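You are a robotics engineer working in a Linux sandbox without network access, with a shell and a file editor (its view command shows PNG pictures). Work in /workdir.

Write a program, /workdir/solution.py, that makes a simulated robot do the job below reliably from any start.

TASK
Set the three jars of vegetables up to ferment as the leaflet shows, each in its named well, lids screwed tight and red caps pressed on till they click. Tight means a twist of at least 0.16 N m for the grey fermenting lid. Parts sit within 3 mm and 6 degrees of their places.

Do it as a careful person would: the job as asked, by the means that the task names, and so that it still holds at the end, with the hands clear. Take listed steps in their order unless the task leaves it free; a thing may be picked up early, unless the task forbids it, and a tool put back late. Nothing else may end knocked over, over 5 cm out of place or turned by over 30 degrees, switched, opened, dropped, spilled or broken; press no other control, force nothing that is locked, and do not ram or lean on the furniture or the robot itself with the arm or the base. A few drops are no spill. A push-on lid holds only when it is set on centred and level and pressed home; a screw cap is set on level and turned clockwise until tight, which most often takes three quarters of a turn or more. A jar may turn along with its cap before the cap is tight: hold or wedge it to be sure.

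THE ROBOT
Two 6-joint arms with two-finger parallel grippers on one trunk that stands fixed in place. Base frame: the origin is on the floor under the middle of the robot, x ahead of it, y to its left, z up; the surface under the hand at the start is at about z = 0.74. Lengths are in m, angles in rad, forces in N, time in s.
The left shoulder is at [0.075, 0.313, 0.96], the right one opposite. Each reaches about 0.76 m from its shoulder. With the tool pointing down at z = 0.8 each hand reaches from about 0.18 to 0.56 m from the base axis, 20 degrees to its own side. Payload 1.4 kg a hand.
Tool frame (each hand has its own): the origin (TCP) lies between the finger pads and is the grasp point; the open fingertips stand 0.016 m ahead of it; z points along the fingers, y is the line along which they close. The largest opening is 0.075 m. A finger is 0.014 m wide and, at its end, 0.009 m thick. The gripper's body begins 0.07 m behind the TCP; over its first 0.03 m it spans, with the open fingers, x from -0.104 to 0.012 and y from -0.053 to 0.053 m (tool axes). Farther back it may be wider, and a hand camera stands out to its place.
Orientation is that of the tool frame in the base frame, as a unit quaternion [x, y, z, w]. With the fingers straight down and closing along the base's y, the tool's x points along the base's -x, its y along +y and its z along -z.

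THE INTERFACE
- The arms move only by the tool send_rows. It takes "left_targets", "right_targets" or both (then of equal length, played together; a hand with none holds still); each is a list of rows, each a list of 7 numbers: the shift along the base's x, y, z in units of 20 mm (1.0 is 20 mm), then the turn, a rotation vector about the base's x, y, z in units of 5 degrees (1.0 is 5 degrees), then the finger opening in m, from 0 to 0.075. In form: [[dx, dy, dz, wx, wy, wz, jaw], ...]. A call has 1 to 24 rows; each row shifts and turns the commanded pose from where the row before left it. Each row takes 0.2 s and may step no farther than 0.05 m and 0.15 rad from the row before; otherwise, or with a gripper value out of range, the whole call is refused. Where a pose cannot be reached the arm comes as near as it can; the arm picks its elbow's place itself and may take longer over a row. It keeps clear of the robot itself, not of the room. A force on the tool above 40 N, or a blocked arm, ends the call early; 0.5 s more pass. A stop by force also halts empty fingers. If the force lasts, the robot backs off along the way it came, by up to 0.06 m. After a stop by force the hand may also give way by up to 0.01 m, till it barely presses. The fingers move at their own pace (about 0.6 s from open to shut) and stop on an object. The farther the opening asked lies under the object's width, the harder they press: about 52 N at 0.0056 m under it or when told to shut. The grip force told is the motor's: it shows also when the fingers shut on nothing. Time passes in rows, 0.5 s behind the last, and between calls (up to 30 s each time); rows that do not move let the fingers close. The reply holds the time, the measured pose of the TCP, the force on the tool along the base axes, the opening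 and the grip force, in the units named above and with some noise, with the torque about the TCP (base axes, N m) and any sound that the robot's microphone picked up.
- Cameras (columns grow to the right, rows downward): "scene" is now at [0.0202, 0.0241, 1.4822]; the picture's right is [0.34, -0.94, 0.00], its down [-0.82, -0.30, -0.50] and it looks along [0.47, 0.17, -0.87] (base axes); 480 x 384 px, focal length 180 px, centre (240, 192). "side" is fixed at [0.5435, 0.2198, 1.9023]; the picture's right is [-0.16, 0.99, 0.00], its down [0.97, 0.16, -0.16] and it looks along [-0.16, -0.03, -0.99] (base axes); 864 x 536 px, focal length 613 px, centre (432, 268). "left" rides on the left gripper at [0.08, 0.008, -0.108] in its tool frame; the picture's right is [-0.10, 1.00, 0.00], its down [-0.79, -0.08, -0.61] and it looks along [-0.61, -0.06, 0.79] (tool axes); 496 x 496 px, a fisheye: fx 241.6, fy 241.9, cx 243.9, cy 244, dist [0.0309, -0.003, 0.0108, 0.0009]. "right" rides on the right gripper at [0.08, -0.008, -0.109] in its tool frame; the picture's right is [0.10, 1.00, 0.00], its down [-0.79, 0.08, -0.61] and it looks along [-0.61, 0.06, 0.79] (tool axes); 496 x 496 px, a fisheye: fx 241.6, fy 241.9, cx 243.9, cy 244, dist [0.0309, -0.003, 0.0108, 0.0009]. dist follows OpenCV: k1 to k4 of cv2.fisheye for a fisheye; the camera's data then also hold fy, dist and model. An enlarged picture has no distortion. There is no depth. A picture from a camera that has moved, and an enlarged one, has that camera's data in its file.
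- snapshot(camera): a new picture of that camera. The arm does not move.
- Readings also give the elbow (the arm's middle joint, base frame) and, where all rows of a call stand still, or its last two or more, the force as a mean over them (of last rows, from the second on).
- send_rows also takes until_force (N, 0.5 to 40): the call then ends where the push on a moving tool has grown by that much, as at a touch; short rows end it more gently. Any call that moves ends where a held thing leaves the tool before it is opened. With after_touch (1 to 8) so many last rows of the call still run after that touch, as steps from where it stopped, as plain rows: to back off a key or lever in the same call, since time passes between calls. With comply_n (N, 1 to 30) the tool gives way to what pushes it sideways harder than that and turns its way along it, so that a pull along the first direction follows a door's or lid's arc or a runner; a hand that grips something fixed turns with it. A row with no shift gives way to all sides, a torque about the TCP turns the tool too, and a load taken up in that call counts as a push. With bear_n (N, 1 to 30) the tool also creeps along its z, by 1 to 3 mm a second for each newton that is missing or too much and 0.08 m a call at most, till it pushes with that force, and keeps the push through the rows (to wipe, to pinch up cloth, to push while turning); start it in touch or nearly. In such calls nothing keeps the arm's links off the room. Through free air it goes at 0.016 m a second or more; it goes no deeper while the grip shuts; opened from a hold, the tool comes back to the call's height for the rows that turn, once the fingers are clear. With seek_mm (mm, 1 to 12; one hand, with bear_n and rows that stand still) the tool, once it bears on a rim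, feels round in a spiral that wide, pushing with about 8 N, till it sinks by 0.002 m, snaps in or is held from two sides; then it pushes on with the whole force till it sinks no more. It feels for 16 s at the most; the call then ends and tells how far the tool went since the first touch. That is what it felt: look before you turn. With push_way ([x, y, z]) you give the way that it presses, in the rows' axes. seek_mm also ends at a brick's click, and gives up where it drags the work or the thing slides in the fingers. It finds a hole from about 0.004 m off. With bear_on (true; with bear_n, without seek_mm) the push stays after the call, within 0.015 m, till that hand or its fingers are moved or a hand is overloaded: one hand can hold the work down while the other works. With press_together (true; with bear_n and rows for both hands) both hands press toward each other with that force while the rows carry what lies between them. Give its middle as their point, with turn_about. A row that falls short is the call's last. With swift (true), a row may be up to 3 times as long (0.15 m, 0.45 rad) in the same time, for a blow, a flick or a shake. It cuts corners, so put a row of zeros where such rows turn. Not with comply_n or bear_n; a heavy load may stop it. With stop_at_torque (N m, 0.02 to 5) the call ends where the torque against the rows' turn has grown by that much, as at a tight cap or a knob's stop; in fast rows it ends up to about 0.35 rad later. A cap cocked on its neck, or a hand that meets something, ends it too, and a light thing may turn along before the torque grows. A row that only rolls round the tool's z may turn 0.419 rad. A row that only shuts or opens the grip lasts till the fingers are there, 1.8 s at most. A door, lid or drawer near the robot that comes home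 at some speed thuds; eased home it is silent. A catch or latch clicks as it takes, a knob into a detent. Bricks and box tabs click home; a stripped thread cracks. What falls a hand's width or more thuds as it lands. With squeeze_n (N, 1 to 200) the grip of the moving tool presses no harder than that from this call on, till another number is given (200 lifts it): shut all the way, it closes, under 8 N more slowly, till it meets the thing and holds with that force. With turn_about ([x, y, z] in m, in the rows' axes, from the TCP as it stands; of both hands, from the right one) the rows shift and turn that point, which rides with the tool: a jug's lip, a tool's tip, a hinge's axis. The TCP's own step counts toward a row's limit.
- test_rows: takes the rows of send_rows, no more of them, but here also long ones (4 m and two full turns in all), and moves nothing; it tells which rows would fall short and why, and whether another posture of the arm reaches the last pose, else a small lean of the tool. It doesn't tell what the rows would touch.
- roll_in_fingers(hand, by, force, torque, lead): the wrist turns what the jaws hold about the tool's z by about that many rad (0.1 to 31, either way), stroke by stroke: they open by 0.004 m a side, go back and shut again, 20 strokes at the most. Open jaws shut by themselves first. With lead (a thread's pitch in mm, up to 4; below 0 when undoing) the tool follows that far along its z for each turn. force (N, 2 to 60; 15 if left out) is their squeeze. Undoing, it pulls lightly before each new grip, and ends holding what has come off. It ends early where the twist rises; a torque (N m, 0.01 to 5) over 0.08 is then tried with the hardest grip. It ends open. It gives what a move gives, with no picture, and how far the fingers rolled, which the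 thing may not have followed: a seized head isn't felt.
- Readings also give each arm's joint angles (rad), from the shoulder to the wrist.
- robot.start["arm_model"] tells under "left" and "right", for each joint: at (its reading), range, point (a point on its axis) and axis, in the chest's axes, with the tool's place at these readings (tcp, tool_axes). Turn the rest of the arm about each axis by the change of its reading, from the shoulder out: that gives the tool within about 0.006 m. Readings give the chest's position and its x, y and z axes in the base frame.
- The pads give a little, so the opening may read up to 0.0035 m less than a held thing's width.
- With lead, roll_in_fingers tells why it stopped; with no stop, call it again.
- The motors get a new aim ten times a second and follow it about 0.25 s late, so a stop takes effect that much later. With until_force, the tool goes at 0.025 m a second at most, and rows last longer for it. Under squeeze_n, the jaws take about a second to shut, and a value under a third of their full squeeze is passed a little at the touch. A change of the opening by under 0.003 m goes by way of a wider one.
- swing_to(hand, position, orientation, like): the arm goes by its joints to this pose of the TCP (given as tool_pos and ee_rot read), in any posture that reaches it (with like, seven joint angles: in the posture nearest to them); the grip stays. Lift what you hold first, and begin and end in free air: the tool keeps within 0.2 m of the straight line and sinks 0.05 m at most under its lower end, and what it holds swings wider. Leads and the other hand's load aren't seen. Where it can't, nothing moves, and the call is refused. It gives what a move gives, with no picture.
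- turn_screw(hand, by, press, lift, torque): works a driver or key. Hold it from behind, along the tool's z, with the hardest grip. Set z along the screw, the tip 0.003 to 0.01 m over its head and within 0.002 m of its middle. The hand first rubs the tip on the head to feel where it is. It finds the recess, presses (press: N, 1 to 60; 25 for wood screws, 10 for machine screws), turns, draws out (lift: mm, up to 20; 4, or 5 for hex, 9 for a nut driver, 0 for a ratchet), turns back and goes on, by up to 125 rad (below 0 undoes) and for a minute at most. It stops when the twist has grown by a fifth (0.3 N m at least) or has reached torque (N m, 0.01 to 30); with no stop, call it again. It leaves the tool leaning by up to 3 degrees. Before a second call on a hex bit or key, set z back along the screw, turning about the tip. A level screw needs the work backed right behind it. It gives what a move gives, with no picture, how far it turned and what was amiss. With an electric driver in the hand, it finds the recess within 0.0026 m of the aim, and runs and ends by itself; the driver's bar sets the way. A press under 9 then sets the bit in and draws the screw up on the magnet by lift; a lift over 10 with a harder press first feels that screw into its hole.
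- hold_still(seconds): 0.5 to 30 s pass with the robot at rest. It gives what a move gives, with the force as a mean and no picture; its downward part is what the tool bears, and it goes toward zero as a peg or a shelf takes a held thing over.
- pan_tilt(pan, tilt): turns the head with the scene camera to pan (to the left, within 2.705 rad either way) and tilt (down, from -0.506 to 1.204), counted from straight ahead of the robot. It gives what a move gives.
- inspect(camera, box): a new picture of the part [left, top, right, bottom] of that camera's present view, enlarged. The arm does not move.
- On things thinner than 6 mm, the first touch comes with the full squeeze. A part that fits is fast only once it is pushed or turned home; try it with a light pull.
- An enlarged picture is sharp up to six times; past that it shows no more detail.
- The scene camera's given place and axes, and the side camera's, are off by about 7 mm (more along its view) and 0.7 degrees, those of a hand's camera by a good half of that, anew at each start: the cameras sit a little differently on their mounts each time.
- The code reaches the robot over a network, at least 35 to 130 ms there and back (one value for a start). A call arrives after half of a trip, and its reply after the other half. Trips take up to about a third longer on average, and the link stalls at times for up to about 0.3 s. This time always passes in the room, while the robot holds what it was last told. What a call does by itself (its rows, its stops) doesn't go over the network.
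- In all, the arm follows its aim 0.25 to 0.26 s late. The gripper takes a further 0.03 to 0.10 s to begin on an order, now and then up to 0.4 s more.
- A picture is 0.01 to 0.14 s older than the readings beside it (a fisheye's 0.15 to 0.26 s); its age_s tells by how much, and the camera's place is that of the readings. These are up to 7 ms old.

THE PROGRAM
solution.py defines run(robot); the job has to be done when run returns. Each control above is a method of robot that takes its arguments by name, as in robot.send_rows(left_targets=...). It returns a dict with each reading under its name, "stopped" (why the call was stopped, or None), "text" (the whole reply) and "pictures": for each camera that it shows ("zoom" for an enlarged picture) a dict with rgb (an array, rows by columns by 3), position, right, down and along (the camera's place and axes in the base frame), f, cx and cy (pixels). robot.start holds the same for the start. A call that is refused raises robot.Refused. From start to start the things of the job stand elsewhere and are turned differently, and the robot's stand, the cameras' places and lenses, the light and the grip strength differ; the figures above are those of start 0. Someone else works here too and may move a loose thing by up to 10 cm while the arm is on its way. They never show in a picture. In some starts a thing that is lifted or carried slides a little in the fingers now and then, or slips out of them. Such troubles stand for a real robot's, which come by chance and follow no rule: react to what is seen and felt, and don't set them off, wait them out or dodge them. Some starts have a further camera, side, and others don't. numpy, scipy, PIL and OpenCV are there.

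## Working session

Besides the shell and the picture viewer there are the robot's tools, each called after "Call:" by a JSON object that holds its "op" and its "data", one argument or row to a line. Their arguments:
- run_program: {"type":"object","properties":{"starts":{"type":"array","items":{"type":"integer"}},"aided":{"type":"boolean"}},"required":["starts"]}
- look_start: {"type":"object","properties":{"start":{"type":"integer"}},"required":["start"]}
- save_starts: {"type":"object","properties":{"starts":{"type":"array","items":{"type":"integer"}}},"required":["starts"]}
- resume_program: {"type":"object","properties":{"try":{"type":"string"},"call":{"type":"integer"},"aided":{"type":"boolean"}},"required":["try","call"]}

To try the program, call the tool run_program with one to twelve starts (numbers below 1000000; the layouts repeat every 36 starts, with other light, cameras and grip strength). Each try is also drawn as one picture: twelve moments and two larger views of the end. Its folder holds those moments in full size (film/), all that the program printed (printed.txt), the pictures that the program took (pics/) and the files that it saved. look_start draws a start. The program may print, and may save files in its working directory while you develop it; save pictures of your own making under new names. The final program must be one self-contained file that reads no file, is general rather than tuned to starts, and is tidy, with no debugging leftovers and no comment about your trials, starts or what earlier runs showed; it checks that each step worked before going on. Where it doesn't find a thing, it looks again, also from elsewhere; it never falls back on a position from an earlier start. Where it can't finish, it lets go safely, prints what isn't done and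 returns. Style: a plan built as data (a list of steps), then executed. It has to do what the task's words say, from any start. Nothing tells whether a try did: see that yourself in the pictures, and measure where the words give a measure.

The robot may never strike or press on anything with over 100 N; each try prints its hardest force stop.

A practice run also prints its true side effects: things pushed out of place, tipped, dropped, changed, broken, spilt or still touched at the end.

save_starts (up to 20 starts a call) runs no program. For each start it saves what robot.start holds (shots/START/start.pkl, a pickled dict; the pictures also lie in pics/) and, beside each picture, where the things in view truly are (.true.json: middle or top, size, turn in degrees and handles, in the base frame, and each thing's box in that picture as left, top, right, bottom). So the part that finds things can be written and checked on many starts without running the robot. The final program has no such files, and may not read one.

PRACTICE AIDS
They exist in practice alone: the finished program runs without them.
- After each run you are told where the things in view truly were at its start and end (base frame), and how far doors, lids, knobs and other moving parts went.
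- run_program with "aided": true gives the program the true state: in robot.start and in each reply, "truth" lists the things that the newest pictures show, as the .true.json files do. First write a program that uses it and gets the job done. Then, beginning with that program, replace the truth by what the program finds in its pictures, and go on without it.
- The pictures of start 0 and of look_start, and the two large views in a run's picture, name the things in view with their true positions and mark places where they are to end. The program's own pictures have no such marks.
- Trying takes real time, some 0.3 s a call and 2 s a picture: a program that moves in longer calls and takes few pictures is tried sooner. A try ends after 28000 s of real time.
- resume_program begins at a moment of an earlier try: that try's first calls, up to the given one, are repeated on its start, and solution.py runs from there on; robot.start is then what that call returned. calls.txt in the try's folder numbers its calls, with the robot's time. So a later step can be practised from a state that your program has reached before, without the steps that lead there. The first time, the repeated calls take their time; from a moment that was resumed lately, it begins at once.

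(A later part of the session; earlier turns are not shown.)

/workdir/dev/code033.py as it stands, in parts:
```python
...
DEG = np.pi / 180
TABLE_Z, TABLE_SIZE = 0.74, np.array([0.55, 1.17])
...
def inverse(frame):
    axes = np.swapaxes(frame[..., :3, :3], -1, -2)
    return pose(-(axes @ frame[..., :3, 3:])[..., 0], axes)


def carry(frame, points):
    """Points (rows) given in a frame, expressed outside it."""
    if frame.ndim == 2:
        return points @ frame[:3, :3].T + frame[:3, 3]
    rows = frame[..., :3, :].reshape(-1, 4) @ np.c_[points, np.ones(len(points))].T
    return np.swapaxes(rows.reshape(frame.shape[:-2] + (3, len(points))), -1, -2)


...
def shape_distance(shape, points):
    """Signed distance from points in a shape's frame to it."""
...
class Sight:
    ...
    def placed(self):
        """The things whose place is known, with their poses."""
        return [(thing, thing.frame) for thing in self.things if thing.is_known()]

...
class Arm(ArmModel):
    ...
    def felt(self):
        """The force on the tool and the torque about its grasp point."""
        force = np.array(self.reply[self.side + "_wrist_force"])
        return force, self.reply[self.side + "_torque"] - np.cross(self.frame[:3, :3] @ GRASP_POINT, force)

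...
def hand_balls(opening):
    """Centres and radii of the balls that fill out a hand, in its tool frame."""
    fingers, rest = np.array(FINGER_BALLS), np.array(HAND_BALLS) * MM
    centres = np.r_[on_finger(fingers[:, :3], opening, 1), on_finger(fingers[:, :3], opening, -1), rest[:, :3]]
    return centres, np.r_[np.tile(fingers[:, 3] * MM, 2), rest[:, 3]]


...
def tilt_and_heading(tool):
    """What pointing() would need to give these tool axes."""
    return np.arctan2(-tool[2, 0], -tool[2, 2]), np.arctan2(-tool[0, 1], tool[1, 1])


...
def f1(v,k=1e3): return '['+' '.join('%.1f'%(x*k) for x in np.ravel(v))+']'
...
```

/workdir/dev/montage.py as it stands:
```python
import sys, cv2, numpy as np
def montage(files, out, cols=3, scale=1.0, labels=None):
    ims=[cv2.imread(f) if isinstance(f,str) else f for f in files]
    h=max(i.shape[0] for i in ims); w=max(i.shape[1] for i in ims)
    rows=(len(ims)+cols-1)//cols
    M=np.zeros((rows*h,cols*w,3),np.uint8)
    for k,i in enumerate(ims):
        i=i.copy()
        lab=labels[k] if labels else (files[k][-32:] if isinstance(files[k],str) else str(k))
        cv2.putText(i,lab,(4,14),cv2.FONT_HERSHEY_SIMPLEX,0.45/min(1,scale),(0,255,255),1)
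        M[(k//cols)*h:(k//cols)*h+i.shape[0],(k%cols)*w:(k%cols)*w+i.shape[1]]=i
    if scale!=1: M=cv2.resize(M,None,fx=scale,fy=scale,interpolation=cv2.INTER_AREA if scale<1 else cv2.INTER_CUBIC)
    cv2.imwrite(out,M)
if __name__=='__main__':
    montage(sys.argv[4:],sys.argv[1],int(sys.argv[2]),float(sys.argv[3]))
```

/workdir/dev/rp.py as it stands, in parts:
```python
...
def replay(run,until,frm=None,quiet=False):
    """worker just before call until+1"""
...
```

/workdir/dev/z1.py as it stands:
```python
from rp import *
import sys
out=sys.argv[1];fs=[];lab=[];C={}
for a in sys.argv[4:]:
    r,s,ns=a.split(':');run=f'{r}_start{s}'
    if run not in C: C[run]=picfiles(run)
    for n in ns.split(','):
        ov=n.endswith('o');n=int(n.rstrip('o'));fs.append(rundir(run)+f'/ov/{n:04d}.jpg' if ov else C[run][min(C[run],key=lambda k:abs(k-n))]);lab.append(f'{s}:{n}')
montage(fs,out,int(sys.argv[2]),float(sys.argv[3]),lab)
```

```bash
cd /workdir/dev && cat > w6.py <<'EOF'
from rp import *
run=sys.argv[1]
for n in map(int,sys.argv[3:]):
    W=replay(run,n,quiet=True);arm=W.arms[sys.argv[2]];F=arm.frame;b,r=hand_balls(arm.opening);c=carry(F,b)
    print(n,f1(F[:3,3]),f1(tilt_and_heading(F),1/DEG),'yz',F[2,1].round(2),'F',arm.felt()[0],'j',arm.joints.round(2))
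    g=c[:,2]-r-TABLE_Z;print('  table',g.argmin(),f1(g.min()),f1(b[g.argmin()]))
    for t,T in W.sight.placed():
        if t.kind=='well':continue
        g=shape_distance(t.shape,carry(inverse(T),c))-r
        if g.min()<.025: print('  ',t.kind,f1(t.middle),g.argmin(),f1(g.min()),f1(b[g.argmin()]),f1(c[g.argmin()]))
EOF
CODE=code033.py python w6.py 033_start58 right 63 65 66 67; python z1.py m.png 3 1 033_start58:60,61,64; ls ../runs/033_start58/film
```

```text
63 [736.2 -130.3 775.2] [56.9 -1.4] yz 0.22 F [-7.  -1.6 15.1] j [ 0.24  1.4   0.68  0.08 -0.12  0.32]
  table 60 [15.0] [83.0 0.0 -123.0]
   leaflet [628.4 132.5 872.6] 15 [2.1] [-7.0 44.0 -52.0] [697.4 -94.0 818.3]
   airlock [766.4 -145.3 757.2] 19 [3.9] [3.0 -32.5 12.5] [744.3 -160.1 758.9]
   airlock [659.7 -125.8 757.3] 60 [21.7] [83.0 0.0 -123.0] [587.9 -126.2 773.0]
65 [737.7 -129.8 776.0] [56.8 -1.3] yz 0.23 F [-8.  -1.8 24.5] j [ 0.24  1.41  0.66  0.09 -0.11  0.33]
  table 60 [15.8] [83.0 0.0 -123.0]
   leaflet [628.4 132.5 872.6] 15 [2.1] [-7.0 44.0 -52.0] [698.8 -94.1 819.5]
   airlock [766.5 -145.4 757.2] 19 [2.6] [3.0 -32.5 12.5] [745.9 -159.4 759.4]
   airlock [659.6 -125.8 757.3] 60 [20.6] [83.0 0.0 -123.0] [589.4 -126.0 773.8]
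66 [737.2 -129.3 773.6] [56.1 -1.4] yz 0.25 F [-5.1 -1.6 27.3] j [ 0.23  1.42  0.65  0.1  -0.09  0.35]
  table 19 [12.7] [3.0 -32.5 12.5]
   leaflet [628.4 132.5 872.6] 15 [2.7] [-7.0 44.0 -52.0] [698.8 -94.7 818.4]
   float [726.7 -208.1 755.0] 30 [23.9] [-3.0 -38.9 -36.0] [708.0 -172.0 785.5]
   airlock [766.5 -145.4 757.2] 20 [1.7] [-3.0 -32.5 12.5] [748.5 -159.8 761.0]
   airlock [659.6 -125.8 757.3] 60 [20.9] [83.0 0.0 -123.0] [588.9 -125.6 773.3]
67 [737.1 -127.8 771.7] [55.4 -1.4] yz 0.29 F [-7.2 -3.3 29. ] j [ 0.23  1.43  0.63  0.11 -0.06  0.38]
  table 19 [9.6] [3.0 -32.5 12.5]
   leaflet [628.4 132.5 872.6] 15 [3.1] [-7.0 44.0 -52.0] [699.0 -95.1 818.2]
   float [726.7 -208.1 755.0] 30 [23.3] [-3.0 -38.9 -36.0] [708.1 -171.0 782.3]
   airlock [766.5 -145.4 757.2] 20 [-0.3] [-3.0 -32.5 12.5] [748.4 -157.8 757.8]
   airlock [659.6 -125.8 757.3] 60 [21.0] [83.0 0.0 -123.0] [588.7 -124.7 773.2]
00_0s.png
01_55s.png
02_122s.png
03_229s.png
04_346s.png
05_492s.png
06_725s.png
07_897s.png
08_1107s.png
09_1174s.png
10_1255s.png
11_1416s.pngTraceback (most recent call last):
  File "/workdir/dev/z1.py", line 5, in <module>
    r,s,ns=a.split(':');run=f'{r}_start{s}'
    ^^^^^^
ValueError: not enough values to unpack (expected 3, got 2)
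```

View /workdir/dev/m.png

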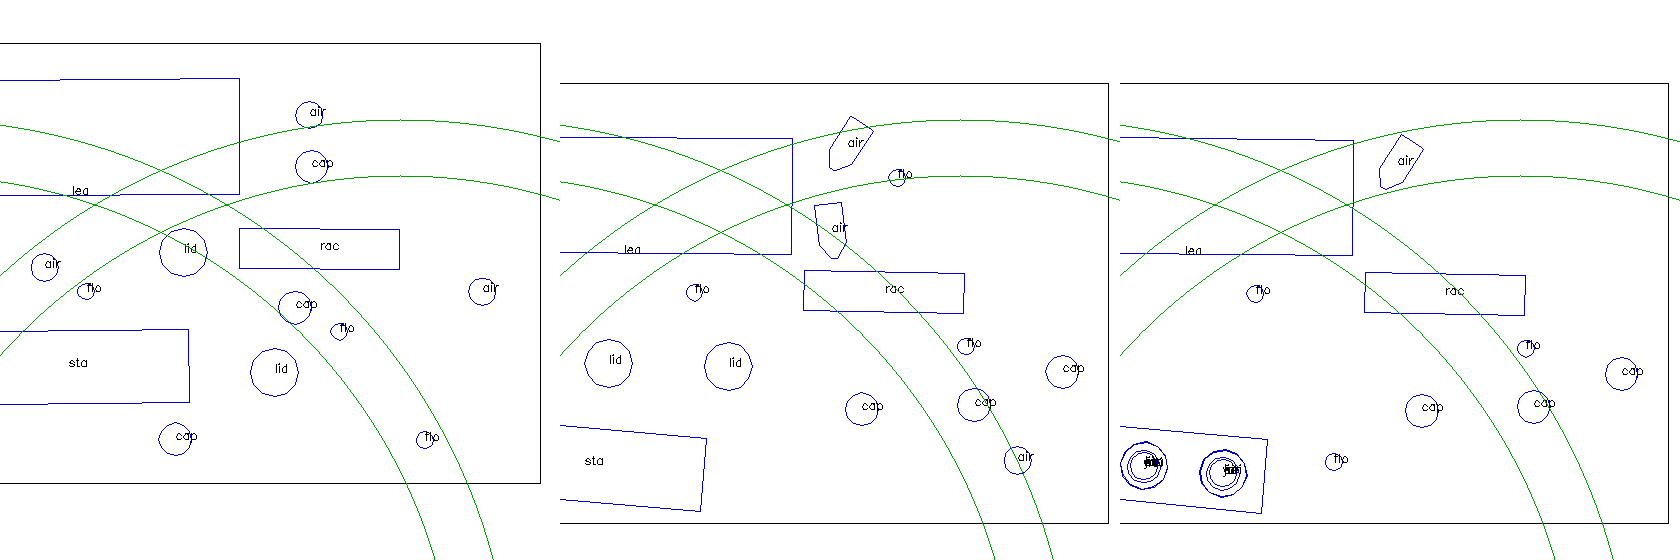

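```bash
cd /workdir/runs && head -12 033_start58/log.txt | cut -c1-220; for d in 03[1-4]_start*; do echo $d $(grep -m1 "SURVEY missing" $d/log.txt); done | grep -v "\[\]"; cd ../dev; python z1.py m.png 3 1 033:58:6,60,64
```

```text
STEP look round  try 0 call 0 cpu 0 wall 0
  drv 1 l n16 at[100.1 620.1 1018.9] miss[0.1 0.1 -1.1] F[-0.1 -2.7 -0.9] Tz 0.00 w 75.1  
  drv 2 r n20 at[97.4 -621.0 1020.9] miss[-2.6 -1.0 0.9] F[1.1 -1.4 1.4] Tz 0.01 w 75.1  
  look 6  
  FOUND leaflet [631.2 136.0 872.6] lean 0 [0.0 -0.0 1.0] share 1.00 None
  FOUND stand [365.4 182.5 754.0] lean 0 [0.0 -0.0 1.0] share 0.96 [-3.6 8.5 0.0]
  FOUND rack [630.4 186.0 748.5] lean 0 [0.0 0.0 1.0] share 0.45 None
  look 13  
  look 13 lea:0.94[-3.2 -2.4 0.4] sta:0.94 rac:0.54[19.9 -25.1 0.2] wel:0.99 wel:1.00 wel:0.98 
  look 13 sta:0.98 wel:0.98 
  look 13 lea:1.00[-3.1 -1.0 0.0] 
  look 13 lea:1.00 rac:0.64[3.3 -4.5 0.1] 
031_start22 SURVEY missing ['airlock', 'airlock']
032_start22 SURVEY missing ['airlock', 'airlock']
033_start22 SURVEY missing ['airlock', 'airlock']
033_start58 SURVEY missing ['airlock', 'airlock']
```

```bash
cd /workdir/dev && cat src/40_sight.py
```

```text
# ---------------------------------------------------------------------------- seeing

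def blueness(tones):
    return tones[..., 1] - tones[..., 0]


class Look:
    """A picture, the way to locate its camera, and the colour that the table has in it."""

    def __init__(self, view, locate, table_tone):
        self.view, self.locate, self.table_tone, self.colours = view, locate, table_tone, {}

    def local(self, points):
        return carry(inverse(self.locate()[0]), points)

    def likeness(self, colour, points):
        """How much the picture has this colour at these points of the room, from 0 to 1."""
        if colour not in self.colours:
            vivid = norm(COLOURS[colour][:2])
            leeway = [0.07 + 0.17 * vivid, 0.07 + 0.17 * vivid, 0.24 + 0.3 * min(vivid, 0.6)]
            apart = (self.view.tone - self.table_tone - COLOURS[colour]) / leeway
            self.colours[colour] = np.exp(-0.5 * (apart ** 2).sum(-1)).astype(np.float32)
        return sample(self.colours[colour], self.view.project(self.local(points)))


@dataclass
class Fit:
    twist: np.ndarray
    information: np.ndarray
    pull: np.ndarray
    share: float
    points: np.ndarray
    likeness: float = 0.0


def doubt_in(thing, fit):
    """How many times less than usual a fit is to be trusted; rack and leaflet are modelled roughly."""
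    return (1 if fit.share > 0.65 else 3) * (5 if thing.kind in ("rack", "leaflet") else 1)


class Sight:
    """Finds the things with the head's and the hands' cameras and keeps track of them."""

    FURNITURE = ("leaflet", "stand", "rack")
    PARTS = ("jar", "cap", "float", "weight", "lid", "airlock")
    HEAD_SPREAD = spreads(7, 14, 0.7, 0.7)

    def __init__(self, robot, belief, arms):
        self.robot, self.belief, self.arms = robot, belief, arms
        self.head = belief.add(self.HEAD_SPREAD)
        self.lens = {name: View(robot.start["pictures"][name]) for name in ("scene", *arms)}
        self.tones, self.table, self.aimed, self.mirages = {}, None, set(), []
        self.things = [Thing(belief, kind) for kind in self.FURNITURE]
        self.things += [Thing(belief, kind, name) for kind in ("well", "jar") for name in VEGETABLES]
        self.things += [Thing(belief, kind) for kind in self.PARTS[1:] for _ in VEGETABLES]

    def all(self, kind):
        return [thing for thing in self.things if thing.kind == kind]

    def one(self, kind, colour=None):
        return next(thing for thing in self.all(kind) if colour in (None, thing.colour))

    def placed(self):
        """The things whose place is known, with their poses."""
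        return [(thing, thing.frame) for thing in self.things if thing.is_known()]

    def lose(self, thing):
        """Forgets where a thing is, and with it all that sat on it."""
        for other in self.things:
            if other.parent is thing:
                self.lose(other)
        thing.last_seen, thing.known, thing.parent, thing.home, thing.strayed = thing.middle, False, None, False, True

    def inside_table(self, points):
        """How far points lie inside the table's edges."""
        sides = unit(np.roll(self.table, -1, 0) - self.table)
        offsets = points[..., None, :2] - self.table
        return (sides[:, 0] * offsets[..., 1] - sides[:, 1] * offsets[..., 0]).min(-1)

    def table_points(self, step, margin=0.0):
        low, high = self.table.min(0), self.table.max(0)
        points = grid(np.arange(low[0], high[0], step), np.arange(low[1], high[1], step), [TABLE_Z])
        return points[self.inside_table(points) > margin]

    def cells(self, across, along, overlap=0.06):
        """The corners of the table's parts, when it is divided so; they overlap by that share."""
        sides = sorted((self.table[1] - self.table[0], self.table[3] - self.table[0]), key=norm)
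        sides = np.array(sides) / [[across], [along]]
        cells = grid(range(across), range(along))[:, None] + grid(*[[-overlap, 1 + overlap]] * 2)
        return np.insert(self.table[0] + cells @ sides, 2, TABLE_Z, axis=-1)

    def onto_furniture(self, points):
        """Points of the table, lifted onto the stand or the rack where they lie under one."""
        for thing, frame in self.placed():
            if thing.kind in ("stand", "rack"):
                under = shape_distance(thing.shape, carry(inverse(frame), points + 0.008 * UP)) < 0
                points = points + under[:, None] * thing.shape.height * UP
        return points

    # ---- taking pictures

    def take(self, camera, box=None):
        if box is None:
            view = View(self.robot.snapshot(camera=camera)["pictures"][camera])
            self.lens[camera] = view
        else:
            view = View(self.robot.inspect(camera=camera, box=[float(edge) for edge in box])["pictures"]["zoom"])
        if camera == "scene":
            look = Look(view, lambda: self.belief.join(fixed(view.told), self.head), None)
        else:
            arm = self.arms[camera]
            arm.follow(view.told @ inverse(arm.camera_in_tool))
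            look = Look(view, arm.locate_camera, None)
        if self.table is None:
            self.table = self.find_table(look)
        points = look.local(self.table_points(0.012))
        tones = sample(view.tone, view.project(points))[view.shows(points)]
        least = blueness(self.tones[camera]) - 0.15 if camera in self.tones else -1.0
        tones = tones[(tones[:, 2] > 3.9) & (blueness(tones) > least)]
        if len(tones) > 40:
            self.tones[camera] = np.median(tones[blueness(tones) > np.percentile(blueness(tones), 80) - 0.06], 0)
        look.table_tone = self.tones.get(camera, self.tones.get("scene"))
        if look.table_tone is None:
            raise Trouble("the table is not in view")
        return look

    def box_round(self, camera, points, least):
        """A box of the camera's shape round these points of its frame, at least that many pixels high."""
        lens = self.lens[camera]
        pixels = lens.project(points)
        shape = lens.size / lens.size[1]
        half = shape * min(max((np.ptp(pixels, axis=0) / shape).max(), least), 0.75 * lens.size[1]) / 2
        middle = np.clip((pixels.min(0) + pixels.max(0)) / 2, half, lens.size - half)
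        return np.r_[middle - half, middle + half]

    @staticmethod
    def find_table(look):
        """Corners of the table, the bluest patch of its size, counter-clockwise."""
        blue = cv2.GaussianBlur(blueness(look.view.tone), (0, 0), 0.7)
        xs, ys = span(0.7, 0.01), span(1.3, 0.01)
        cells, size = grid(xs, ys, [0.0]), (TABLE_SIZE / 0.01).round().astype(int)
        level, best = None, (-np.inf, None)
        for frame in pose([0.55, 0.2, TABLE_Z]) @ spin(span(25 * DEG, 1 * DEG)):
            points = look.local(carry(frame, cells))
            shown, values = look.view.shows(points), sample(blue, look.view.project(points))
            level = np.percentile(values[shown], 92) - 0.15 if level is None else level
            votes = (((values - level) / 0.08).clip(-1, 1) * shown).reshape(len(xs), len(ys))
            score = cv2.boxFilter(votes, -1, size[::-1].tolist(), borderType=cv2.BORDER_CONSTANT)
            best = max(best, (score.max(), frame @ pose(cells[score.argmax()])), key=lambda choice: choice[0])
        if best[0] < 0:
            raise Trouble("the table is not in view")
        return carry(best[1], np.c_[[(-1, -1), (1, -1), (1, 1), (-1, 1)] * TABLE_SIZE / 2, np.zeros(4)])[:, :2]

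    # ---- measuring things that are roughly known

    def unhidden(self, look, points, others):
        """Which of these points of the room the picture shows, given the other things."""
        camera = look.locate()[0]
        shown = look.view.shows(carry(inverse(camera), points))
        middle, eye = points.mean(0), camera[:3, 3]
        reach, way = norm(points - middle, axis=1).max() + 0.11, unit(eye - middle)
        for other, frame in others:
            if other.shape.prism or norm(np.cross(frame[:3, 3] - middle, way)) < reach:
                local = carry(inverse(frame), np.r_[points, [eye]])
                shown &= ~hidden_by(other.shape, local[:-1], local[-1])
        return shown

    @staticmethod
    def is_veiled(look, thing, others):
        """Whether a thing is seen through the wall of a clear one, other than its own base."""
        ray = np.linspace(thing.middle, look.locate()[0][:3, 3], 60)
        return any(shape_distance(other.shape, carry(inverse(frame), ray)).min() < 0.003 for other, frame in others
                   if other.kind in ("jar", "airlock") and other is not thing.parent and not thing.shape.prism)

    def visible_outline(self, look, shape, frame, others):
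        """The rows of a shape's outline that show with it at this pose, and their share of all."""
        eye = (inverse(frame) @ look.locate()[0])[:3, 3]
        rows = outline(shape, eye, 2.5 * norm(eye) / look.view.focal[0])
        shown = self.unhidden(look, carry(frame, rows[:, :3]), others)
        return rows[shown], shown.mean()

    def fit(self, look, thing, frame, prior, others):
        """Fits a thing's outline, starting from this pose in the room."""
        camera = look.locate()[0]
        seen = inverse(camera) @ frame
        rows = self.visible_outline(look, thing.shape, frame, others)[0]
        twist = search_outline(look.view, seen, rows, prior) if len(rows) >= 10 else np.zeros(6)
        fit = Fit(*fit_outline(look.view, seen, lambda at: self.visible_outline(look, thing.shape, camera @ at, others)[0],
                               twist, prior, (2.0, 1.3, 1.0)))
        if thing.shape.dye and not (thing.known and thing.parent):
            points = carry(frame @ nudge(fit.twist), np.array(thing.shape.dye) * MM)
            likeness = look.likeness(thing.colour, points)[self.unhidden(look, points, others)]
            if len(likeness) > 3:
                fit.likeness = likeness.mean()
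                fit.share *= min((0.65 if thing.known else 0.4) + 2 * fit.likeness, 1.0)
        return fit

    def absorb(self, look, seen, slopes, fit, doubt=1.0):
        """Takes a fit in, no firmer than the outline's model deserves."""
        points = carry(seen, fit.points)
        middle, size = points.mean(0), norm(points.std(0))
        blur = doubt * np.hypot(0.3 * norm(middle) / look.view.focal[0], 0.12 * MM)
        floor = np.diag([blur ** 2] * 3 + [(1.5 * blur / size) ** 2] * 3)
        floor[:3, :3] += np.outer(middle, middle) * (0.7 * blur / size) ** 2
        about = adjoint(inverse(seen) @ pose(middle))
        damping = np.linalg.inv(np.eye(6) + fit.information @ about @ floor @ about.T)
        self.belief.absorb(slopes, damping @ fit.information, damping @ fit.pull)

    def measure(self, look, thing, placed):
        """Whether a thing is where it is thought to be, or close by; None if the picture cannot tell."""
        others = [entry for entry in placed if entry[0] is not thing]
        frame = thing.frame
        seen, slopes = relative(thing.locate(), look.locate())
        rows, showing = self.visible_outline(look, thing.shape, frame, others)
        if len(rows) < 16 or (showing < 0.3 and not thing.shape.prism):
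            return None
        fit = self.fit(look, thing, frame, self.belief.spread(slopes), others)
        if fit.share < 0.7 and showing > 0.5:
            play = slopes[:, thing.part] * thing.play
            wider = self.fit(look, thing, frame, self.belief.spread(slopes) + play @ play.T, others)
            if wider.share > max(fit.share + 0.15, 0.6):
                self.belief.loosen(thing.part, thing.play)
                fit = wider
        thing.match = fit.share
        if fit.share < 0.45:
            plain = showing > 0.7 and len(rows) > 30 and not self.is_veiled(look, thing, others)
            return False if plain and fit.share * fit.likeness < 0.15 else None
        self.absorb(look, seen, slopes, fit, doubt_in(thing, fit))
        return True

    def register(self, look, placed):
        """Lays the outlines of all things on the picture at once, where the camera's place is too vague."""
        outlines = {}
        for thing, frame in placed:
            if thing.kind not in ("rack", "leaflet") and not thing.in_hand():
                rows = self.visible_outline(look, thing.shape, frame, [entry for entry in placed if entry[0] is not thing])[0]
                outlines[thing] = np.c_[carry(frame, rows[:, :3]), rows[:, 3:] @ frame[:3, :3].T]
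        world = np.concatenate([np.zeros((0, 6)), *outlines.values()])
        if len(world) < 60 or sum(len(rows) > 10 for rows in outlines.values()) < 2:
            return
        frame, moves = max(outlines, key=lambda thing: len(outlines[thing]) * (thing.kind != "stand")).locate()
        moves = np.r_[(adjoint(pose(-frame[:3, 3])) @ moves)[:3], 0 * moves[3:]]
        seen, slopes = relative((np.eye(4), moves), look.locate())
        prior, flow = self.belief.spread(slopes), look.view.flow(seen, world[::10, :3])
        if np.einsum("nij,jk,nik->", flow, prior, flow) / len(flow) < 6 ** 2:
            return
        twist = search_outline(look.view, seen, world, prior)
        fit = Fit(*fit_outline(look.view, seen, lambda at: world[look.view.shows(carry(at, world[:, :3]))],
                               twist, prior, (4.0, 3.0, 2.0, 1.5)))
        if fit.share > 0.3:
            self.absorb(look, seen, slopes, fit, 5.0)

    def observe(self, look, things):
        """Measures these things in one picture; tells of each whether it is there."""
        self.register(look, self.placed())
        verdicts = {}
        for thing in things:
            if thing.is_known():
                verdicts[thing] = self.measure(look, thing, self.placed())
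        return verdicts

    # ---- finding things anew

    def scan(self, look, thing, places, stance):
        """The best of these places for a thing in one stance: a list of (score, pose)."""
        shape, camera = thing.shape, look.locate()[0]
        places = places[look.view.shows(look.local(places + (stance @ [0, 0, shape.height / 2, 1])[:3]))]
        colour = np.ones(len(places))
        if shape.dye:
            dye = carry(stance, np.array(shape.dye) * MM)
            for some in (dye[::len(dye) // 3], dye):
                colour = look.likeness(thing.colour, places[:, None] + some).mean(1) if len(places) else colour
                places, colour = places[colour > 0.2], colour[colour > 0.2]
        if not len(places):
            return []
        best = np.argsort(-colour)[:800 if shape.prism else None]
        places, colour = places[best], colour[best]
        frames = pose(places) @ stance
        eyes = (inverse(frames) @ camera)[:, :3, 3]
        facing, usual = np.arctan2(eyes[:, 1], eyes[:, 0]), np.median(eyes, 0)
        turned = frames @ spin((facing - np.arctan2(usual[1], usual[0])) * (not shape.prism))
        rows = outline(shape, usual, 2 * MM)
        points, pixels, normals = look.view.trace(inverse(camera) @ turned, rows[::max(len(rows) // 60, 1)])
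< truncated lines 284-296 >
...  shape, placed, fits = wanted[0].shape, self.placed(), []
        finds = [(score, look, frame) for look, rest in zip(looks, rests) for trial in trials
                 for score, frame in self.scan(rest, wanted[0], *trial)]
        for score, look, frame in sorted(finds, key=lambda find: -find[0]):
            rivals = sum(norm((fit[2] - frame) @ [0, 0, shape.height / 2, 1]) < 0.03 for fit in fits)
            if (len(fits) < 8 * len(wanted) and rivals < 5 and self.is_vacant(shape, frame, placed)
                    and not self.is_mirage(shape, frame)):
                fit = self.fit_resting(look, wanted[0], frame, placed)
                showing = self.visible_outline(look, shape, frame, placed)[1]
                merit = fit.share * min(showing + 0.35, 1.0) * min(0.6 + 1.2 * score, 1.0) * (0.92 if lean(frame) > 1 else 1.0)
                fits.append((merit, look, frame @ nudge(fit.twist)))
        waiting = list(wanted)
        for merit, look, frame in sorted(fits, key=lambda fit: -fit[0]):
            if waiting and merit > (0.45 if shape.dye or lean(frame) > 1 else 0.55) and self.is_vacant(shape, frame, self.placed()):
                self.lay(waiting[-1], frame, 25)
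                self.adopt(look, waiting.pop())

    @staticmethod
    def table_spread(shape, frame, across, twirl):
        """Spread of something that rests on the table; upright round things have no turn to speak of."""
        return spreads(across, 0.3, 0.2, twirl if shape.prism or lean(frame) > 1 else 0.0)

    def fit_resting(self, look, thing, frame, others):
        """Fits a thing's outline, taking it to rest on the table close to this pose."""
        about = adjoint(pose(axes=frame[:3, :3].T)) * self.table_spread(thing.shape, frame, 4, 3)
        return self.fit(look, thing, frame, about @ about.T, others)

    def lay(self, thing, frame, across):
        """Takes a thing to rest on the table, to within so many mm."""
        thing.put(None, frame, self.table_spread(thing.shape, frame, across, 5), self.table_spread(thing.shape, frame, 10, 6))

    def adopt(self, look, thing):
        """Ties a thing that was just found to the picture that it was found in."""
        seen, slopes = relative(thing.locate(), look.locate())
        play = slopes[:, thing.part] * thing.play / 8
        others = [entry for entry in self.placed() if entry[0] is not thing]
        fit = self.fit(look, thing, thing.frame, play @ play.T + 1e-8 * np.eye(6), others)
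        self.absorb(look, seen, slopes, fit, doubt_in(thing, fit) * (3 if thing.kind == "stand" else 1))

    @staticmethod
    def is_vacant(shape, frame, placed):
        """Whether a shape at this pose would leave the known things their room."""
        core = [(0, 0, shape.height / 2 / MM)] + [point for radius, bottom, top in shape.bodies
                                                  for point in ring(0.7 * radius, (bottom + top) / 2, 6)]
        core = carry(frame, np.array(core) * MM)
        return all(shape_distance(other.shape, carry(inverse(at), core)).min() > 0 for other, at in placed)

    def is_mirage(self, shape, frame):
        """Whether a close look has already shown that no such thing rests so."""
        return any(other is shape and norm((frame - at) @ [0, 0, shape.height / 2, 1]) < 0.02 and frame[:3, 2] @ at[:3, 2] > 0.7
                   for other, at in self.mirages)

    def missing(self, kind):
        """Groups of like things of a kind whose place is not known."""
        lost = [thing for thing in self.all(kind) if not thing.known]
        return [[thing for thing in lost if thing.colour == colour] for colour in dict.fromkeys(t.colour for t in lost)]

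    def unexplained(self, look):
        """A picture with only those lines left that may lie over the table and belong to no known thing."""
        corners = np.c_[self.table, np.full(4, TABLE_Z)]
        free = look.view.silhouette(look.local((corners[:, None] + np.array([(0, 0, 0), *ring(0.02, 0.035, 4)])).reshape(-1, 3)))
        for thing, frame in self.placed():
            if thing.kind != "well":
                free &= ~look.view.silhouette(look.local(carry(frame, hull_of(thing.shape))))
        return Look(look.view.only(free), look.locate, look.table_tone)

    @staticmethod
    def promising(looks, thing, places, stance):
        """The places, best first, over which a picture shows the thing's colour or, for a clear one, edges unaccounted for."""
        shape = thing.shape
        height = carry(stance, np.mean(shape.dye, 0) * MM if shape.dye else 0.65 * shape.height * UP)[2]
        points, promise = places + height * UP, np.zeros(len(places))
        for look in looks:
            local = look.local(points)
            if shape.dye:
                aside = shape.bodies[0][0] * 0.7 * MM * np.array(ring(1, 0, 3))
                likely = look.likeness(thing.colour, points[:, None] + aside).mean(1)
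            else:
                blur = 7 * MM * look.view.focal[0] / np.median(local[:, 2].clip(0.1))
                likely = sample(cv2.GaussianBlur(norm(look.view.lines, axis=2), (0, 0), blur), look.view.project(local))
            promise = np.maximum(promise, likely * look.view.shows(local))
        return places[np.argsort(-promise)[:(promise > 0.16).sum()]]

    def search(self, looks, kinds, near=None, fallen=False):
        """Finds what is missing of these kinds in these pictures; if asked, near a point, and also what has fallen over."""
        for wanted in [group for kind in kinds for group in self.missing(kind)]:
            thing, shape = wanted[0], wanted[0].shape
            rests = looks if shape.dye else [self.unexplained(look) for look in looks]
            places = self.table_points(0.008 if shape.prism else 0.0035)
            if near is not None:
                places = places[norm(places[:, :2] - near[:2], axis=1) < 0.2]
            if shape.prism:
                foot = hull_of(shape)[hull_of(shape)[:, 2] == 0]
                trials = [(places[self.inside_table(places[:, None] + carry(stance, foot)).min(1) > -0.03], stance)
                          for stance in spin(span(0.7 if thing.kind == "leaflet" else np.pi / 2, 0.05))]
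            else:
                trials, places = [], self.onto_furniture(places)
                for angle in (0, *shape.falls * fallen):
                    ways = stances(shape, [angle])
                    likely = self.promising(rests, thing, places[::2 if len(ways) > 1 and shape.dye else 1], ways[0])
                    trials += [(likely[:None if len(ways) == 1 or shape.dye else 900], stance) for stance in ways]
            self.discover(looks, rests, wanted, trials)

    def name_wells(self, looks):
        """Gives each well of the stand the vegetable whose colour its floor has."""
        stand = self.one("stand")
        seats = pose([[0, step * WELL_PITCH, WELL_FLOOR] for step in (-1, 0, 1)])
        floors = carry(stand.frame @ seats, np.array(ring(8, 0)) * MM)
        likeness = np.max([[(look.likeness(name, floors) * look.view.shows(look.local(floors))).mean(1)
                            for name in VEGETABLES] for look in looks], 0)
        order = max(itertools.permutations(range(3)), key=lambda order: likeness[range(3), order].sum())
        if np.sort(likeness[range(3), order])[1] < 0.15:
            raise Trouble("the wells' colours are not to be seen")
        for name, index in zip(VEGETABLES, order):
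            self.one("well", name).put(stand, seats[index], spreads(0.15, 0.1, 0.1), np.zeros(6))

    def gauge_head(self, look):
        """Learns from the stand's size in an enlarged picture how far along its view the head's camera sits."""
        stand = self.one("stand")
        self.belief.loosen(self.head, [0, 0, self.HEAD_SPREAD[2], 0, 0, 0])
        self.belief.loosen(stand.part, stand.play / 2)
        self.measure(look, stand, self.placed())

    def unsettle(self, share):
        """Grows less sure of the cameras, the arms and the things' places, in case an early fit was a false one."""
        self.belief.loosen(self.head, share * self.HEAD_SPREAD)
        for arm in self.arms.values():
            self.belief.loosen(arm.offsets, np.full(6, share * 0.02))
            self.belief.loosen(arm.foot, share * arm.FOOT_SPREAD)
        for thing in self.things:
            if thing.known and not isinstance(thing.parent, Thing):
                self.belief.loosen(thing.part, share * thing.play)

    def survey(self):
        """Checks all things with the head's camera and looks for the missing; the arms must be aside."""
        camera = self.take("scene").locate()[0]
        stand = self.one("stand")
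        before = stand.frame

        def zoom(corners):
            return self.take("scene", self.box_round("scene", carry(inverse(camera), np.r_[corners, corners + 0.08 * UP]), 70))

        whole = zoom(self.cells(1, 1)[0])
        for thing, there in self.observe(whole, [self.one(kind) for kind in self.FURNITURE]).items():
            thing.known = there is not False
        self.search([whole], self.FURNITURE)
        if not stand.known:
            raise Trouble("the stand is not to be seen")
        if (stand.frame.T @ before)[0, 0] < 0:
            stand.rest = stand.rest @ spin(np.pi)
        if not self.one("well").known:
            self.gauge_head(zoom(carry(stand.frame, hull_of(stand.shape))))
        looks = [zoom(corners) for corners in self.cells(2, 3)]
        if not self.one("well").known:
            self.name_wells(looks)
        verdicts = [self.observe(look, self.things) for look in looks]
        for thing in self.things:
            said = [verdict.get(thing) for verdict in verdicts]
            if (thing.parent is None or thing.kind == "cap") and not thing.shape.prism and False in said and True not in said:
                self.lose(thing)
        self.search(looks, self.PARTS)
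        self.search(looks, [kind for kind in self.PARTS if SHAPES[kind].dye and any(thing.strayed for thing in self.all(kind))],
                    fallen=True)

    # ---- the hands' cameras

    def hand_look(self, side, box=None):
        """A picture of a hand's camera in which the gripper itself is left out."""
        arm = self.arms[side]
        if side not in self.aimed:
            self.aim_camera(arm)
        look = self.take(side, box)
        tool = relative(arm.locate(), look.locate())[0]
        for corners in (on_finger(FINGER_HULL, arm.opening, 1), on_finger(FINGER_HULL, arm.opening, -1), np.array(PALM_HULL) * MM):
            look.view.open[look.view.silhouette(carry(tool, corners))] = 0
        return look

    def aim_camera(self, arm):
        """Learns from the open fingertips how a hand's camera sits on its mount."""
        rows = finger_outline(arm.opening)
        look = self.take(arm.side, self.box_round(arm.side, carry(inverse(arm.camera_in_tool), rows[:, :3]), 200))
        seen, slopes = relative(arm.locate(), look.locate())
        prior = self.belief.spread(slopes)
        twist = search_outline(look.view, seen, rows, prior)
        fit = Fit(*fit_outline(look.view, seen, lambda at: rows, twist, prior, (4.0, 3.0, 2.0, 1.3, 1.0)))
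        if fit.share > 0.7:
            self.absorb(look, seen, slopes, fit)
            self.aimed.add(arm.side)

    def glance(self, side):
        """Measures all that a hand's whole picture shows; gives the picture and the verdicts."""
        look = self.hand_look(side)
        eye = look.locate()[0][:3, 3]
        near = [thing for thing, frame in self.placed()
                if thing.kind not in ("rack", "leaflet") and norm(frame[:3, 3] - eye) < 0.5]
        plainness = {"stand": 0, "well": 2, "jar": 2, "airlock": 3}
        return look, self.observe(look, sorted(near, key=lambda thing: (plainness.get(thing.kind, 1), norm(thing.middle - eye))))

    def comb(self, side, middle):
        """Looks for all that is missing in a hand's enlarged pictures of the table round a point."""
        whole = self.glance(side)[0]
        camera = self.arms[side].locate_camera()[0]
        for corners in sorted(self.cells(4, 10, 0.2), key=lambda corners: norm(corners.mean(0) - middle))[:4]:
            if any(self.missing(kind) for kind in self.PARTS):
                look = self.hand_look(side, self.box_round(side, carry(inverse(camera), corners), 120))
                self.search([look], self.PARTS, corners.mean(0), fallen=True)
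        self.search([whole], ["jar"], middle, fallen=True)

    def close_look(self, side, things, margin):
        """An enlarged picture of these things from a hand's camera."""
        camera = self.arms[side].locate_camera()[0]
        points = np.concatenate([carry(thing.frame, outline(thing.shape, (inverse(thing.frame) @ camera)[:3, 3], 0.004)[:, :3])
                                 for thing in things])
        points = (points[:, None] + margin * np.r_[np.eye(3), -np.eye(3)]).reshape(-1, 3)
        return self.hand_look(side, self.box_round(side, carry(inverse(camera), points), 120))

    def peer(self, side, things, context=(), margin=0.01):
        """Measures these things in an enlarged picture of a hand's camera."""
        return self.observe(self.close_look(side, things, margin), [*context, *things])

    def rests_otherwise(self, side, thing):
        """Whether a close picture shows that a part stands or lies in another way; if so, that is taken in."""
        shape, others = thing.shape, [entry for entry in self.placed() if entry[0] is not thing]
        look = self.close_look(side, [thing], 0.01 + 0.3 * shape.height * (lean(thing.frame) > 1))
        places = self.onto_furniture(thing.middle * [1, 1, 0] + grid(span(0.03, 0.003), span(0.03, 0.003), [TABLE_Z]))
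        frames, plainest = [], shape.lathes[0].profile
        for angle in (0, *shape.falls):
            finds = [find for stance in stances(shape, [angle]) for find in self.scan(look, thing, places, stance)[:2]]
            frames += [frame for _, frame in sorted(finds, key=lambda find: -find[0])[:4]]
        frames += [frame @ pose(height * UP, turn(np.pi * frame[2, :3])) for frame in [thing.frame, *frames]
                   if abs(frame[2, 2]) < 0.1 for height in {shape.height, (plainest[0][1] + plainest[-1][1]) * MM}]
        frames = [thing.frame] + [frame for frame in frames if self.is_vacant(shape, frame, others)]
        fits = [self.fit_resting(look, thing, frame, others) for frame in frames]
        distances = norm(look.local(np.array(frames)[:, :3, 3]), axis=1)
        evidence = distances / distances[0] * [len(fit.points) * (fit.share - 0.25) for fit in fits]
        fit, frame = fits[evidence.argmax()], frames[evidence.argmax()]
        if fit.share < 0.6 or evidence.max() < max(thing.conviction * evidence[0], 25) or frame[:3, 2] @ frames[0][:3, 2] > 0.9:
            return False
        self.lay(thing, frame @ nudge(fit.twist), 5)
        self.adopt(look, thing)
        thing.conviction *= 1.12
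        return True
```

View /workdir/dev/m.png

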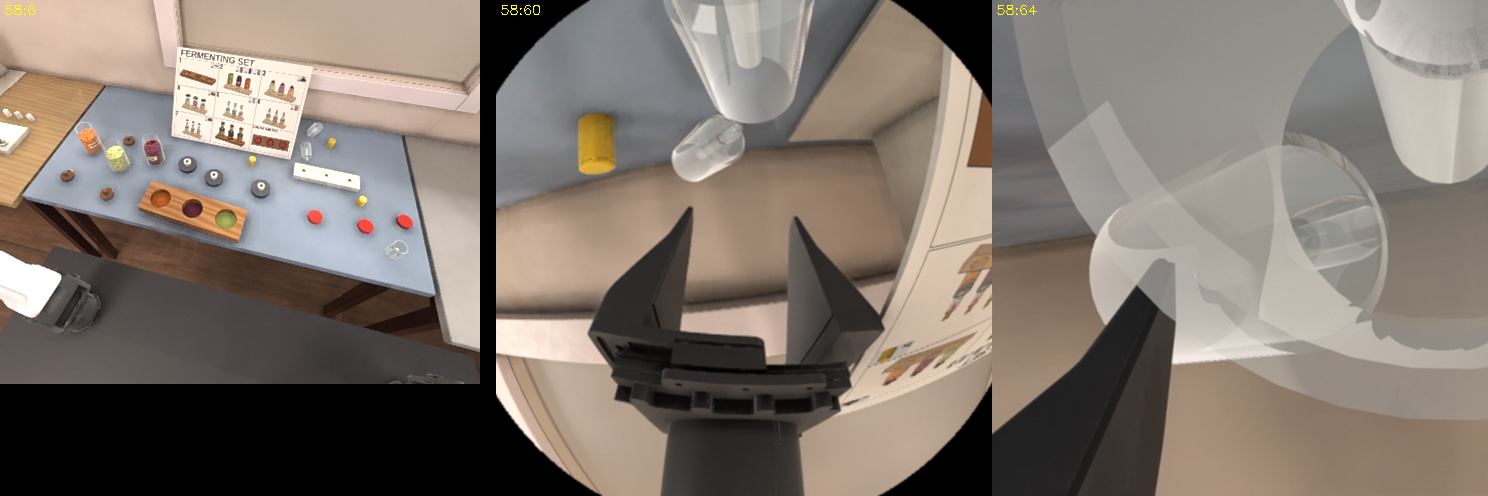

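```bash
cd /workdir/runs && for d in 02[5-9]_start* 03*_start*; do [ -f $d/log.txt ] && echo $d $(grep -m1 "FOUND rack" $d/log.txt | awk '{print $3,$4,$5,$12}') $(grep -m1 "FOUND leaflet" $d/log.txt | awk '{print $12}') $(grep -m1 "FOUND stand" $d/log.txt | awk '{print $12}'); done | sort -k5 -n | head -14; cd ../dev; sed -n 282,298p src/40_sight.py; cat src/20_view.py | sed -n 1,60p; ls ../shots | wc -l
```

```text
033_start58 [630.4 186.0 748.5] 0.45 1.00 0.96
028_start16 [581.2 -93.5 748.5] 0.70 0.87 0.95
025_start14 [538.6 -139.8 748.5] 0.74 0.90 0.95
026_start14 [539.6 -139.6 748.5] 0.74 0.90 0.97
028_start12 [584.0 -151.8 748.5] 0.77 0.98 0.97
030_start149 [469.4 -118.8 748.5] 0.78 0.98 0.97
032_start12 [584.2 -151.3 748.5] 0.81 0.98 0.97
026_start16 [581.1 -93.2 748.5] 0.87 0.87 0.91
033_start45 [616.9 -197.3 748.5] 0.87 0.76 0.87
026_start17 [599.3 -34.1 748.5] 0.88 0.78 0.95
033_start61 [521.0 -1.4 748.5] 0.88 0.90 0.92
031_start20 [518.5 -63.2 748.5] 0.90 0.77 0.62
032_start20 [516.8 -62.1 748.5] 0.90 0.79 0.50
025_start17 [600.3 -33.7 748.5] 0.91 0.80 0.91
        rows = outline(shape, usual, 2 * MM)
        points, pixels, normals = look.view.trace(inverse(camera) @ turned, rows[::max(len(rows) // 60, 1)])
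        shown = look.view.shows(points)
        blur = max((2.4 if shape.prism else 1.6) * MM * look.view.focal[0] / norm(usual), 1.0)
        score = (look.view.support(pixels, normals, blur) * shown).sum(1) / np.maximum(shown.sum(1), 0.8 * shown.shape[1])
        score *= np.minimum(0.3 + 1.4 * colour, 1) * max(blur / 1.6, 1.0)
        found = []
        while score.max() > 0.15 and len(found) < 6:
            found.append((score.max(), frames[score.argmax()]))
            score[norm(places - places[score.argmax()], axis=1) < (0.05 if shape.prism else 0.012)] = 0
        return found

    def discover(self, looks, rests, wanted, trials):
        """Looks for these like things, by trials of (places, stance), and takes the best fits for them."""
        shape, placed, fits = wanted[0].shape, self.placed(), []
        finds = [(score, look, frame) for look, rest in zip(looks, rests) for trial in trials
                 for score, frame in self.scan(rest, wanted[0], *trial)]
# ---------------------------------------------------------------------------- pictures

def sample(image, pixels):
    """An image's values at pixels (..., 2), which may lie between and outside its own."""
    flat = pixels.reshape(-1, 2).astype(np.float32)
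    padded = np.pad(flat, ((0, -len(flat) % 1024 + 1024 * (len(flat) == 0)), (0, 0))).reshape(-1, 1024, 2)
    values = cv2.remap(image, padded, None, cv2.INTER_LINEAR, borderMode=cv2.BORDER_REPLICATE)
    return values.reshape((-1,) + image.shape[2:])[:len(flat)].reshape(pixels.shape[:-1] + image.shape[2:])


class View:
    """One picture with its lens; points are given in the camera's frame."""

    def __init__(self, picture):
        self.focal = np.array([picture["f"], picture.get("fy", picture["f"])], float)
        self.centre = np.array([picture["cx"], picture["cy"]], float) - 0.5
        self.fisheye = picture["dist"] if picture.get("model") == "fisheye" else None
        axes = np.array([picture["right"], picture["down"], picture["along"]], float).T
        self.told = pose(picture["position"], turn(rotvec_of(axes)))
        self.image = cv2.GaussianBlur(np.asarray(picture["rgb"], np.float32), (0, 0), 0.7)
        self.size = np.array(self.image.shape[1::-1])
        self.open = np.zeros(self.image.shape[:2], np.uint8)
        self.open[4:-4, 4:-4] = 255
        if self.fisheye is not None:
            self.open &= cv2.circle(0 * self.open, tuple(int(c) for c in self.centre), int(1.08 * self.focal[0]), 255, -1)
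        light = np.log(self.image + 6)
        self.tone = np.dstack([light[..., 0] - light[..., 1], light[..., 2] - light[..., 1], light[..., 1]])
        across, down = (cv2.Sobel(self.image, -1, *way) / 8 for way in ((1, 0), (0, 1)))
        xx, xy, yy = (across * across).sum(2), (across * down).sum(2), (down * down).sum(2)
        self.grain = max(float(np.percentile(np.sqrt(xx + yy), 25)), 0.5)
        self.lines = np.dstack([xx - yy, 2 * xy]) / (xx + yy + (3 * self.grain) ** 2)[..., None]
        self.blurred = {}

    def project(self, points):
        x, y, z = points[..., 0], points[..., 1], points[..., 2]
        if self.fisheye is None:
            scale = 1 / np.maximum(z, 1e-3)
        else:
            radius = np.sqrt(x * x + y * y) + 1e-12
            angle = np.arctan2(radius, z)
            scale = angle * np.polyval([*self.fisheye[::-1], 1], angle * angle) / radius
        return np.stack([x * scale * self.focal[0] + self.centre[0], y * scale * self.focal[1] + self.centre[1]], -1)

    def rays(self, pixels):
        """Lines of sight of a picture without distortion."""
        flat = (pixels - self.centre) / self.focal
        return np.concatenate([flat, np.ones(flat.shape[:-1] + (1,))], -1)

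    def shows(self, points):
        return (sample(self.open, self.project(points)) > 250) & (points[..., 2] > 0.02)

    def silhouette(self, corners):
        """Mask of what the hull of these corners takes up in the picture."""
        pairs = np.array(list(itertools.combinations(corners, 2)))
        points = np.linspace(pairs[:, 0], pairs[:, 1], 9).reshape(-1, 3)
        pixels = self.project(points[points[:, 2] > 0.01]).clip(-3000, 3000).round().astype(np.int32)
        mask = np.zeros_like(self.open)
        return cv2.fillConvexPoly(mask, cv2.convexHull(pixels), 1) > 0 if len(pixels) else mask > 0

    def only(self, mask):
18
```

```bash
cd /workdir/dev && sed -n 60,160p src/20_view.py; cat smoke.py | head -30; ls -d ../runs/*/ | wc -l; df -h /workdir | tail -1
```

```text
    def only(self, mask):
        """A copy that has no lines outside the mask."""
        rest = copy.copy(self)
        rest.lines, rest.blurred = self.lines * cv2.erode(mask.astype(np.uint8), np.ones((5, 5)))[..., None], {}
        return rest

    def trace(self, frames, rows):
        """Where outline rows fall for these poses in the camera's frame: points, pixels, normals."""
        points = carry(frames, rows[:, :3])
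        pixels = self.project(points)
        x, y = np.moveaxis(self.project(carry(frames, rows[:, :3] + 1e-4 * rows[:, 3:])) - pixels, -1, 0)
        length = np.sqrt(x * x + y * y) + 1e-12
        return points, pixels, np.stack([-y / length, x / length], -1)

    def flow(self, frame, points):
        """How the pixels of a frame's points move with a twist of that frame: (n, 2, 6)."""
        seen = carry(frame, points)
        pixels = self.project(seen)
        shift = np.stack([self.project(seen + 1e-6 * axis) - pixels for axis in frame[:3, :3].T], -1) / 1e-6
        return np.concatenate([shift, np.cross(points[:, None], shift)], -1)

    def support(self, pixels, normals, blur):
        """How well lines of the picture run along these points, from -1 to 1."""
        blur = round(float(blur), 1)
        if blur not in self.blurred:
            self.blurred[blur] = cv2.GaussianBlur(self.lines, (0, 0), blur)
        lines = sample(self.blurred[blur], pixels)
        x, y = normals[..., 0], normals[..., 1]
        return lines[..., 0] * (x * x - y * y) + lines[..., 1] * 2 * x * y

    def edges(self, pixels, normals, reach):
        """Offset along each normal to the likeliest edge near by, and the trust in it."""
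        steps = span(1.5 * reach + 1.5, 0.5)
        aside = normals[:, None, None, ::-1] * [-1, 1] * np.array([-1, 0, 1])[:, None]
        probes = pixels[:, None, None] + steps[:, None, None] * normals[:, None, None] + aside
        strip = sample(self.image, probes)
        slope = norm((strip[:, 2:] - strip[:, :-2]).mean(2), axis=2)
        before, here, after, steps = slope[:, :-2], slope[:, 1:-1], slope[:, 2:], steps[2:-2]
        square = (here ** 2 - 0.7 * ((strip[:, 2:-2, 2] - strip[:, 2:-2, 0]) ** 2).sum(2)).clip(0)
        merit = square ** 0.25 * np.exp(-0.5 * (steps / reach) ** 2) * (here >= before) * (here > after)
        best = np.arange(len(pixels)), merit.argmax(1)
        between = (before - after)[best] / ((before - 2 * here + after)[best] - 1e-9)
        strength = square[best] * (merit[best] > 0)
        return steps[best[1]] + 0.25 * between.clip(-1, 1), strength / (strength + (3 * self.grain) ** 2)


def fit_outline(view, frame, draw, twist, prior, reaches):
    """Twist of a frame that lays its outline on the picture's edges.

    draw(frame) gives the outline's rows. Returns the twist, what the picture alone tells of
    it (an information matrix and vector), the share of the outline that fits, and its points.
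    """
    firmness = np.linalg.inv(prior + 1e-12 * np.eye(6))
    for reach in reaches:
        moved = frame @ nudge(twist)
        rows = draw(moved)
        if len(rows) < 10:
            return twist, np.zeros((6, 6)), np.zeros(6), 0.0, rows[:, :3]
        _, pixels, normals = view.trace(moved, rows)
        offsets, trust = view.edges(pixels, normals, reach)
        slopes = np.einsum("ni,nij->nj", normals, view.flow(moved, rows[:, :3]))
        offsets = offsets + slopes @ twist
        for _ in range(4):
            misses = offsets - slopes @ twist
            weights = trust / (1 + (misses / (0.5 * reach + 0.3)) ** 2) ** 2 / (0.5 * reach + 0.3) ** 2
            information, pull = slopes.T @ (weights[:, None] * slopes), slopes.T @ (weights * offsets)
            twist = np.linalg.solve(information + firmness, pull)
    return twist, information, pull, float((trust * (abs(misses) < 1.1)).mean()), rows[:, :3]


def search_outline(view, frame, rows, prior):
    """The twist, among those that the prior allows, whose outline the picture supports best."""
    rows = rows[::max(len(rows) // 120, 1)]
    flow = view.flow(frame, rows[:, :3]).reshape(-1, 6)
    root = np.linalg.cholesky(prior + 1e-12 * np.eye(6))
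    _, pixels_per_sigma, ways = np.linalg.svd(flow @ root / np.sqrt(len(rows)), full_matrices=False)
    _, pixels, normals = view.trace(frame, rows)
    best, halves = np.zeros(4), 3.5 * pixels_per_sigma[:4]
    ways = root @ ways[:4].T / pixels_per_sigma[:4]
    while halves.max() > 2.5:
        step = 1.5
        while np.prod(2 * np.ceil(halves / step) * (halves > step) + 1) > 5000:
            step *= 1.2
        tries = best + grid(*[span(half * (half > step), step) for half in halves])
        if halves.max() > 20:
            _, moved, turned = view.trace(frame @ nudge(tries @ ways.T), rows)
        else:
            _, pixels, turned = view.trace(frame @ nudge(ways @ best), rows)
            moved = pixels + ((tries - best) @ ways.T @ flow.T).reshape(len(tries), -1, 2)
        score = view.support(moved, turned, 0.6 * step).mean(1)
        best = tries[(score * np.exp(-0.015 * ((tries / pixels_per_sigma[:4]) ** 2).sum(1))).argmax()]
        halves = np.minimum(halves, 1.5 * step)
    return ways @ best


import sys,os,tempfile
sys.path.insert(0,'/workdir/dev')
import rp
d=tempfile.mkdtemp();os.chdir(d)
import types
m=types.ModuleType('solution');sys.modules['solution']=m
exec(compile(open('/workdir/solution.py').read(),'solution.py','exec'),m.__dict__)
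try: m.run(rp.Replay(sys.argv[1] if len(sys.argv)>1 else '021_start1'))
except rp.End as e: print('END',e)
if os.path.exists('log.txt'): print(open('log.txt').read()[-2500:])
134
/dev/vda        252G  9.0G   73G  12% /
```

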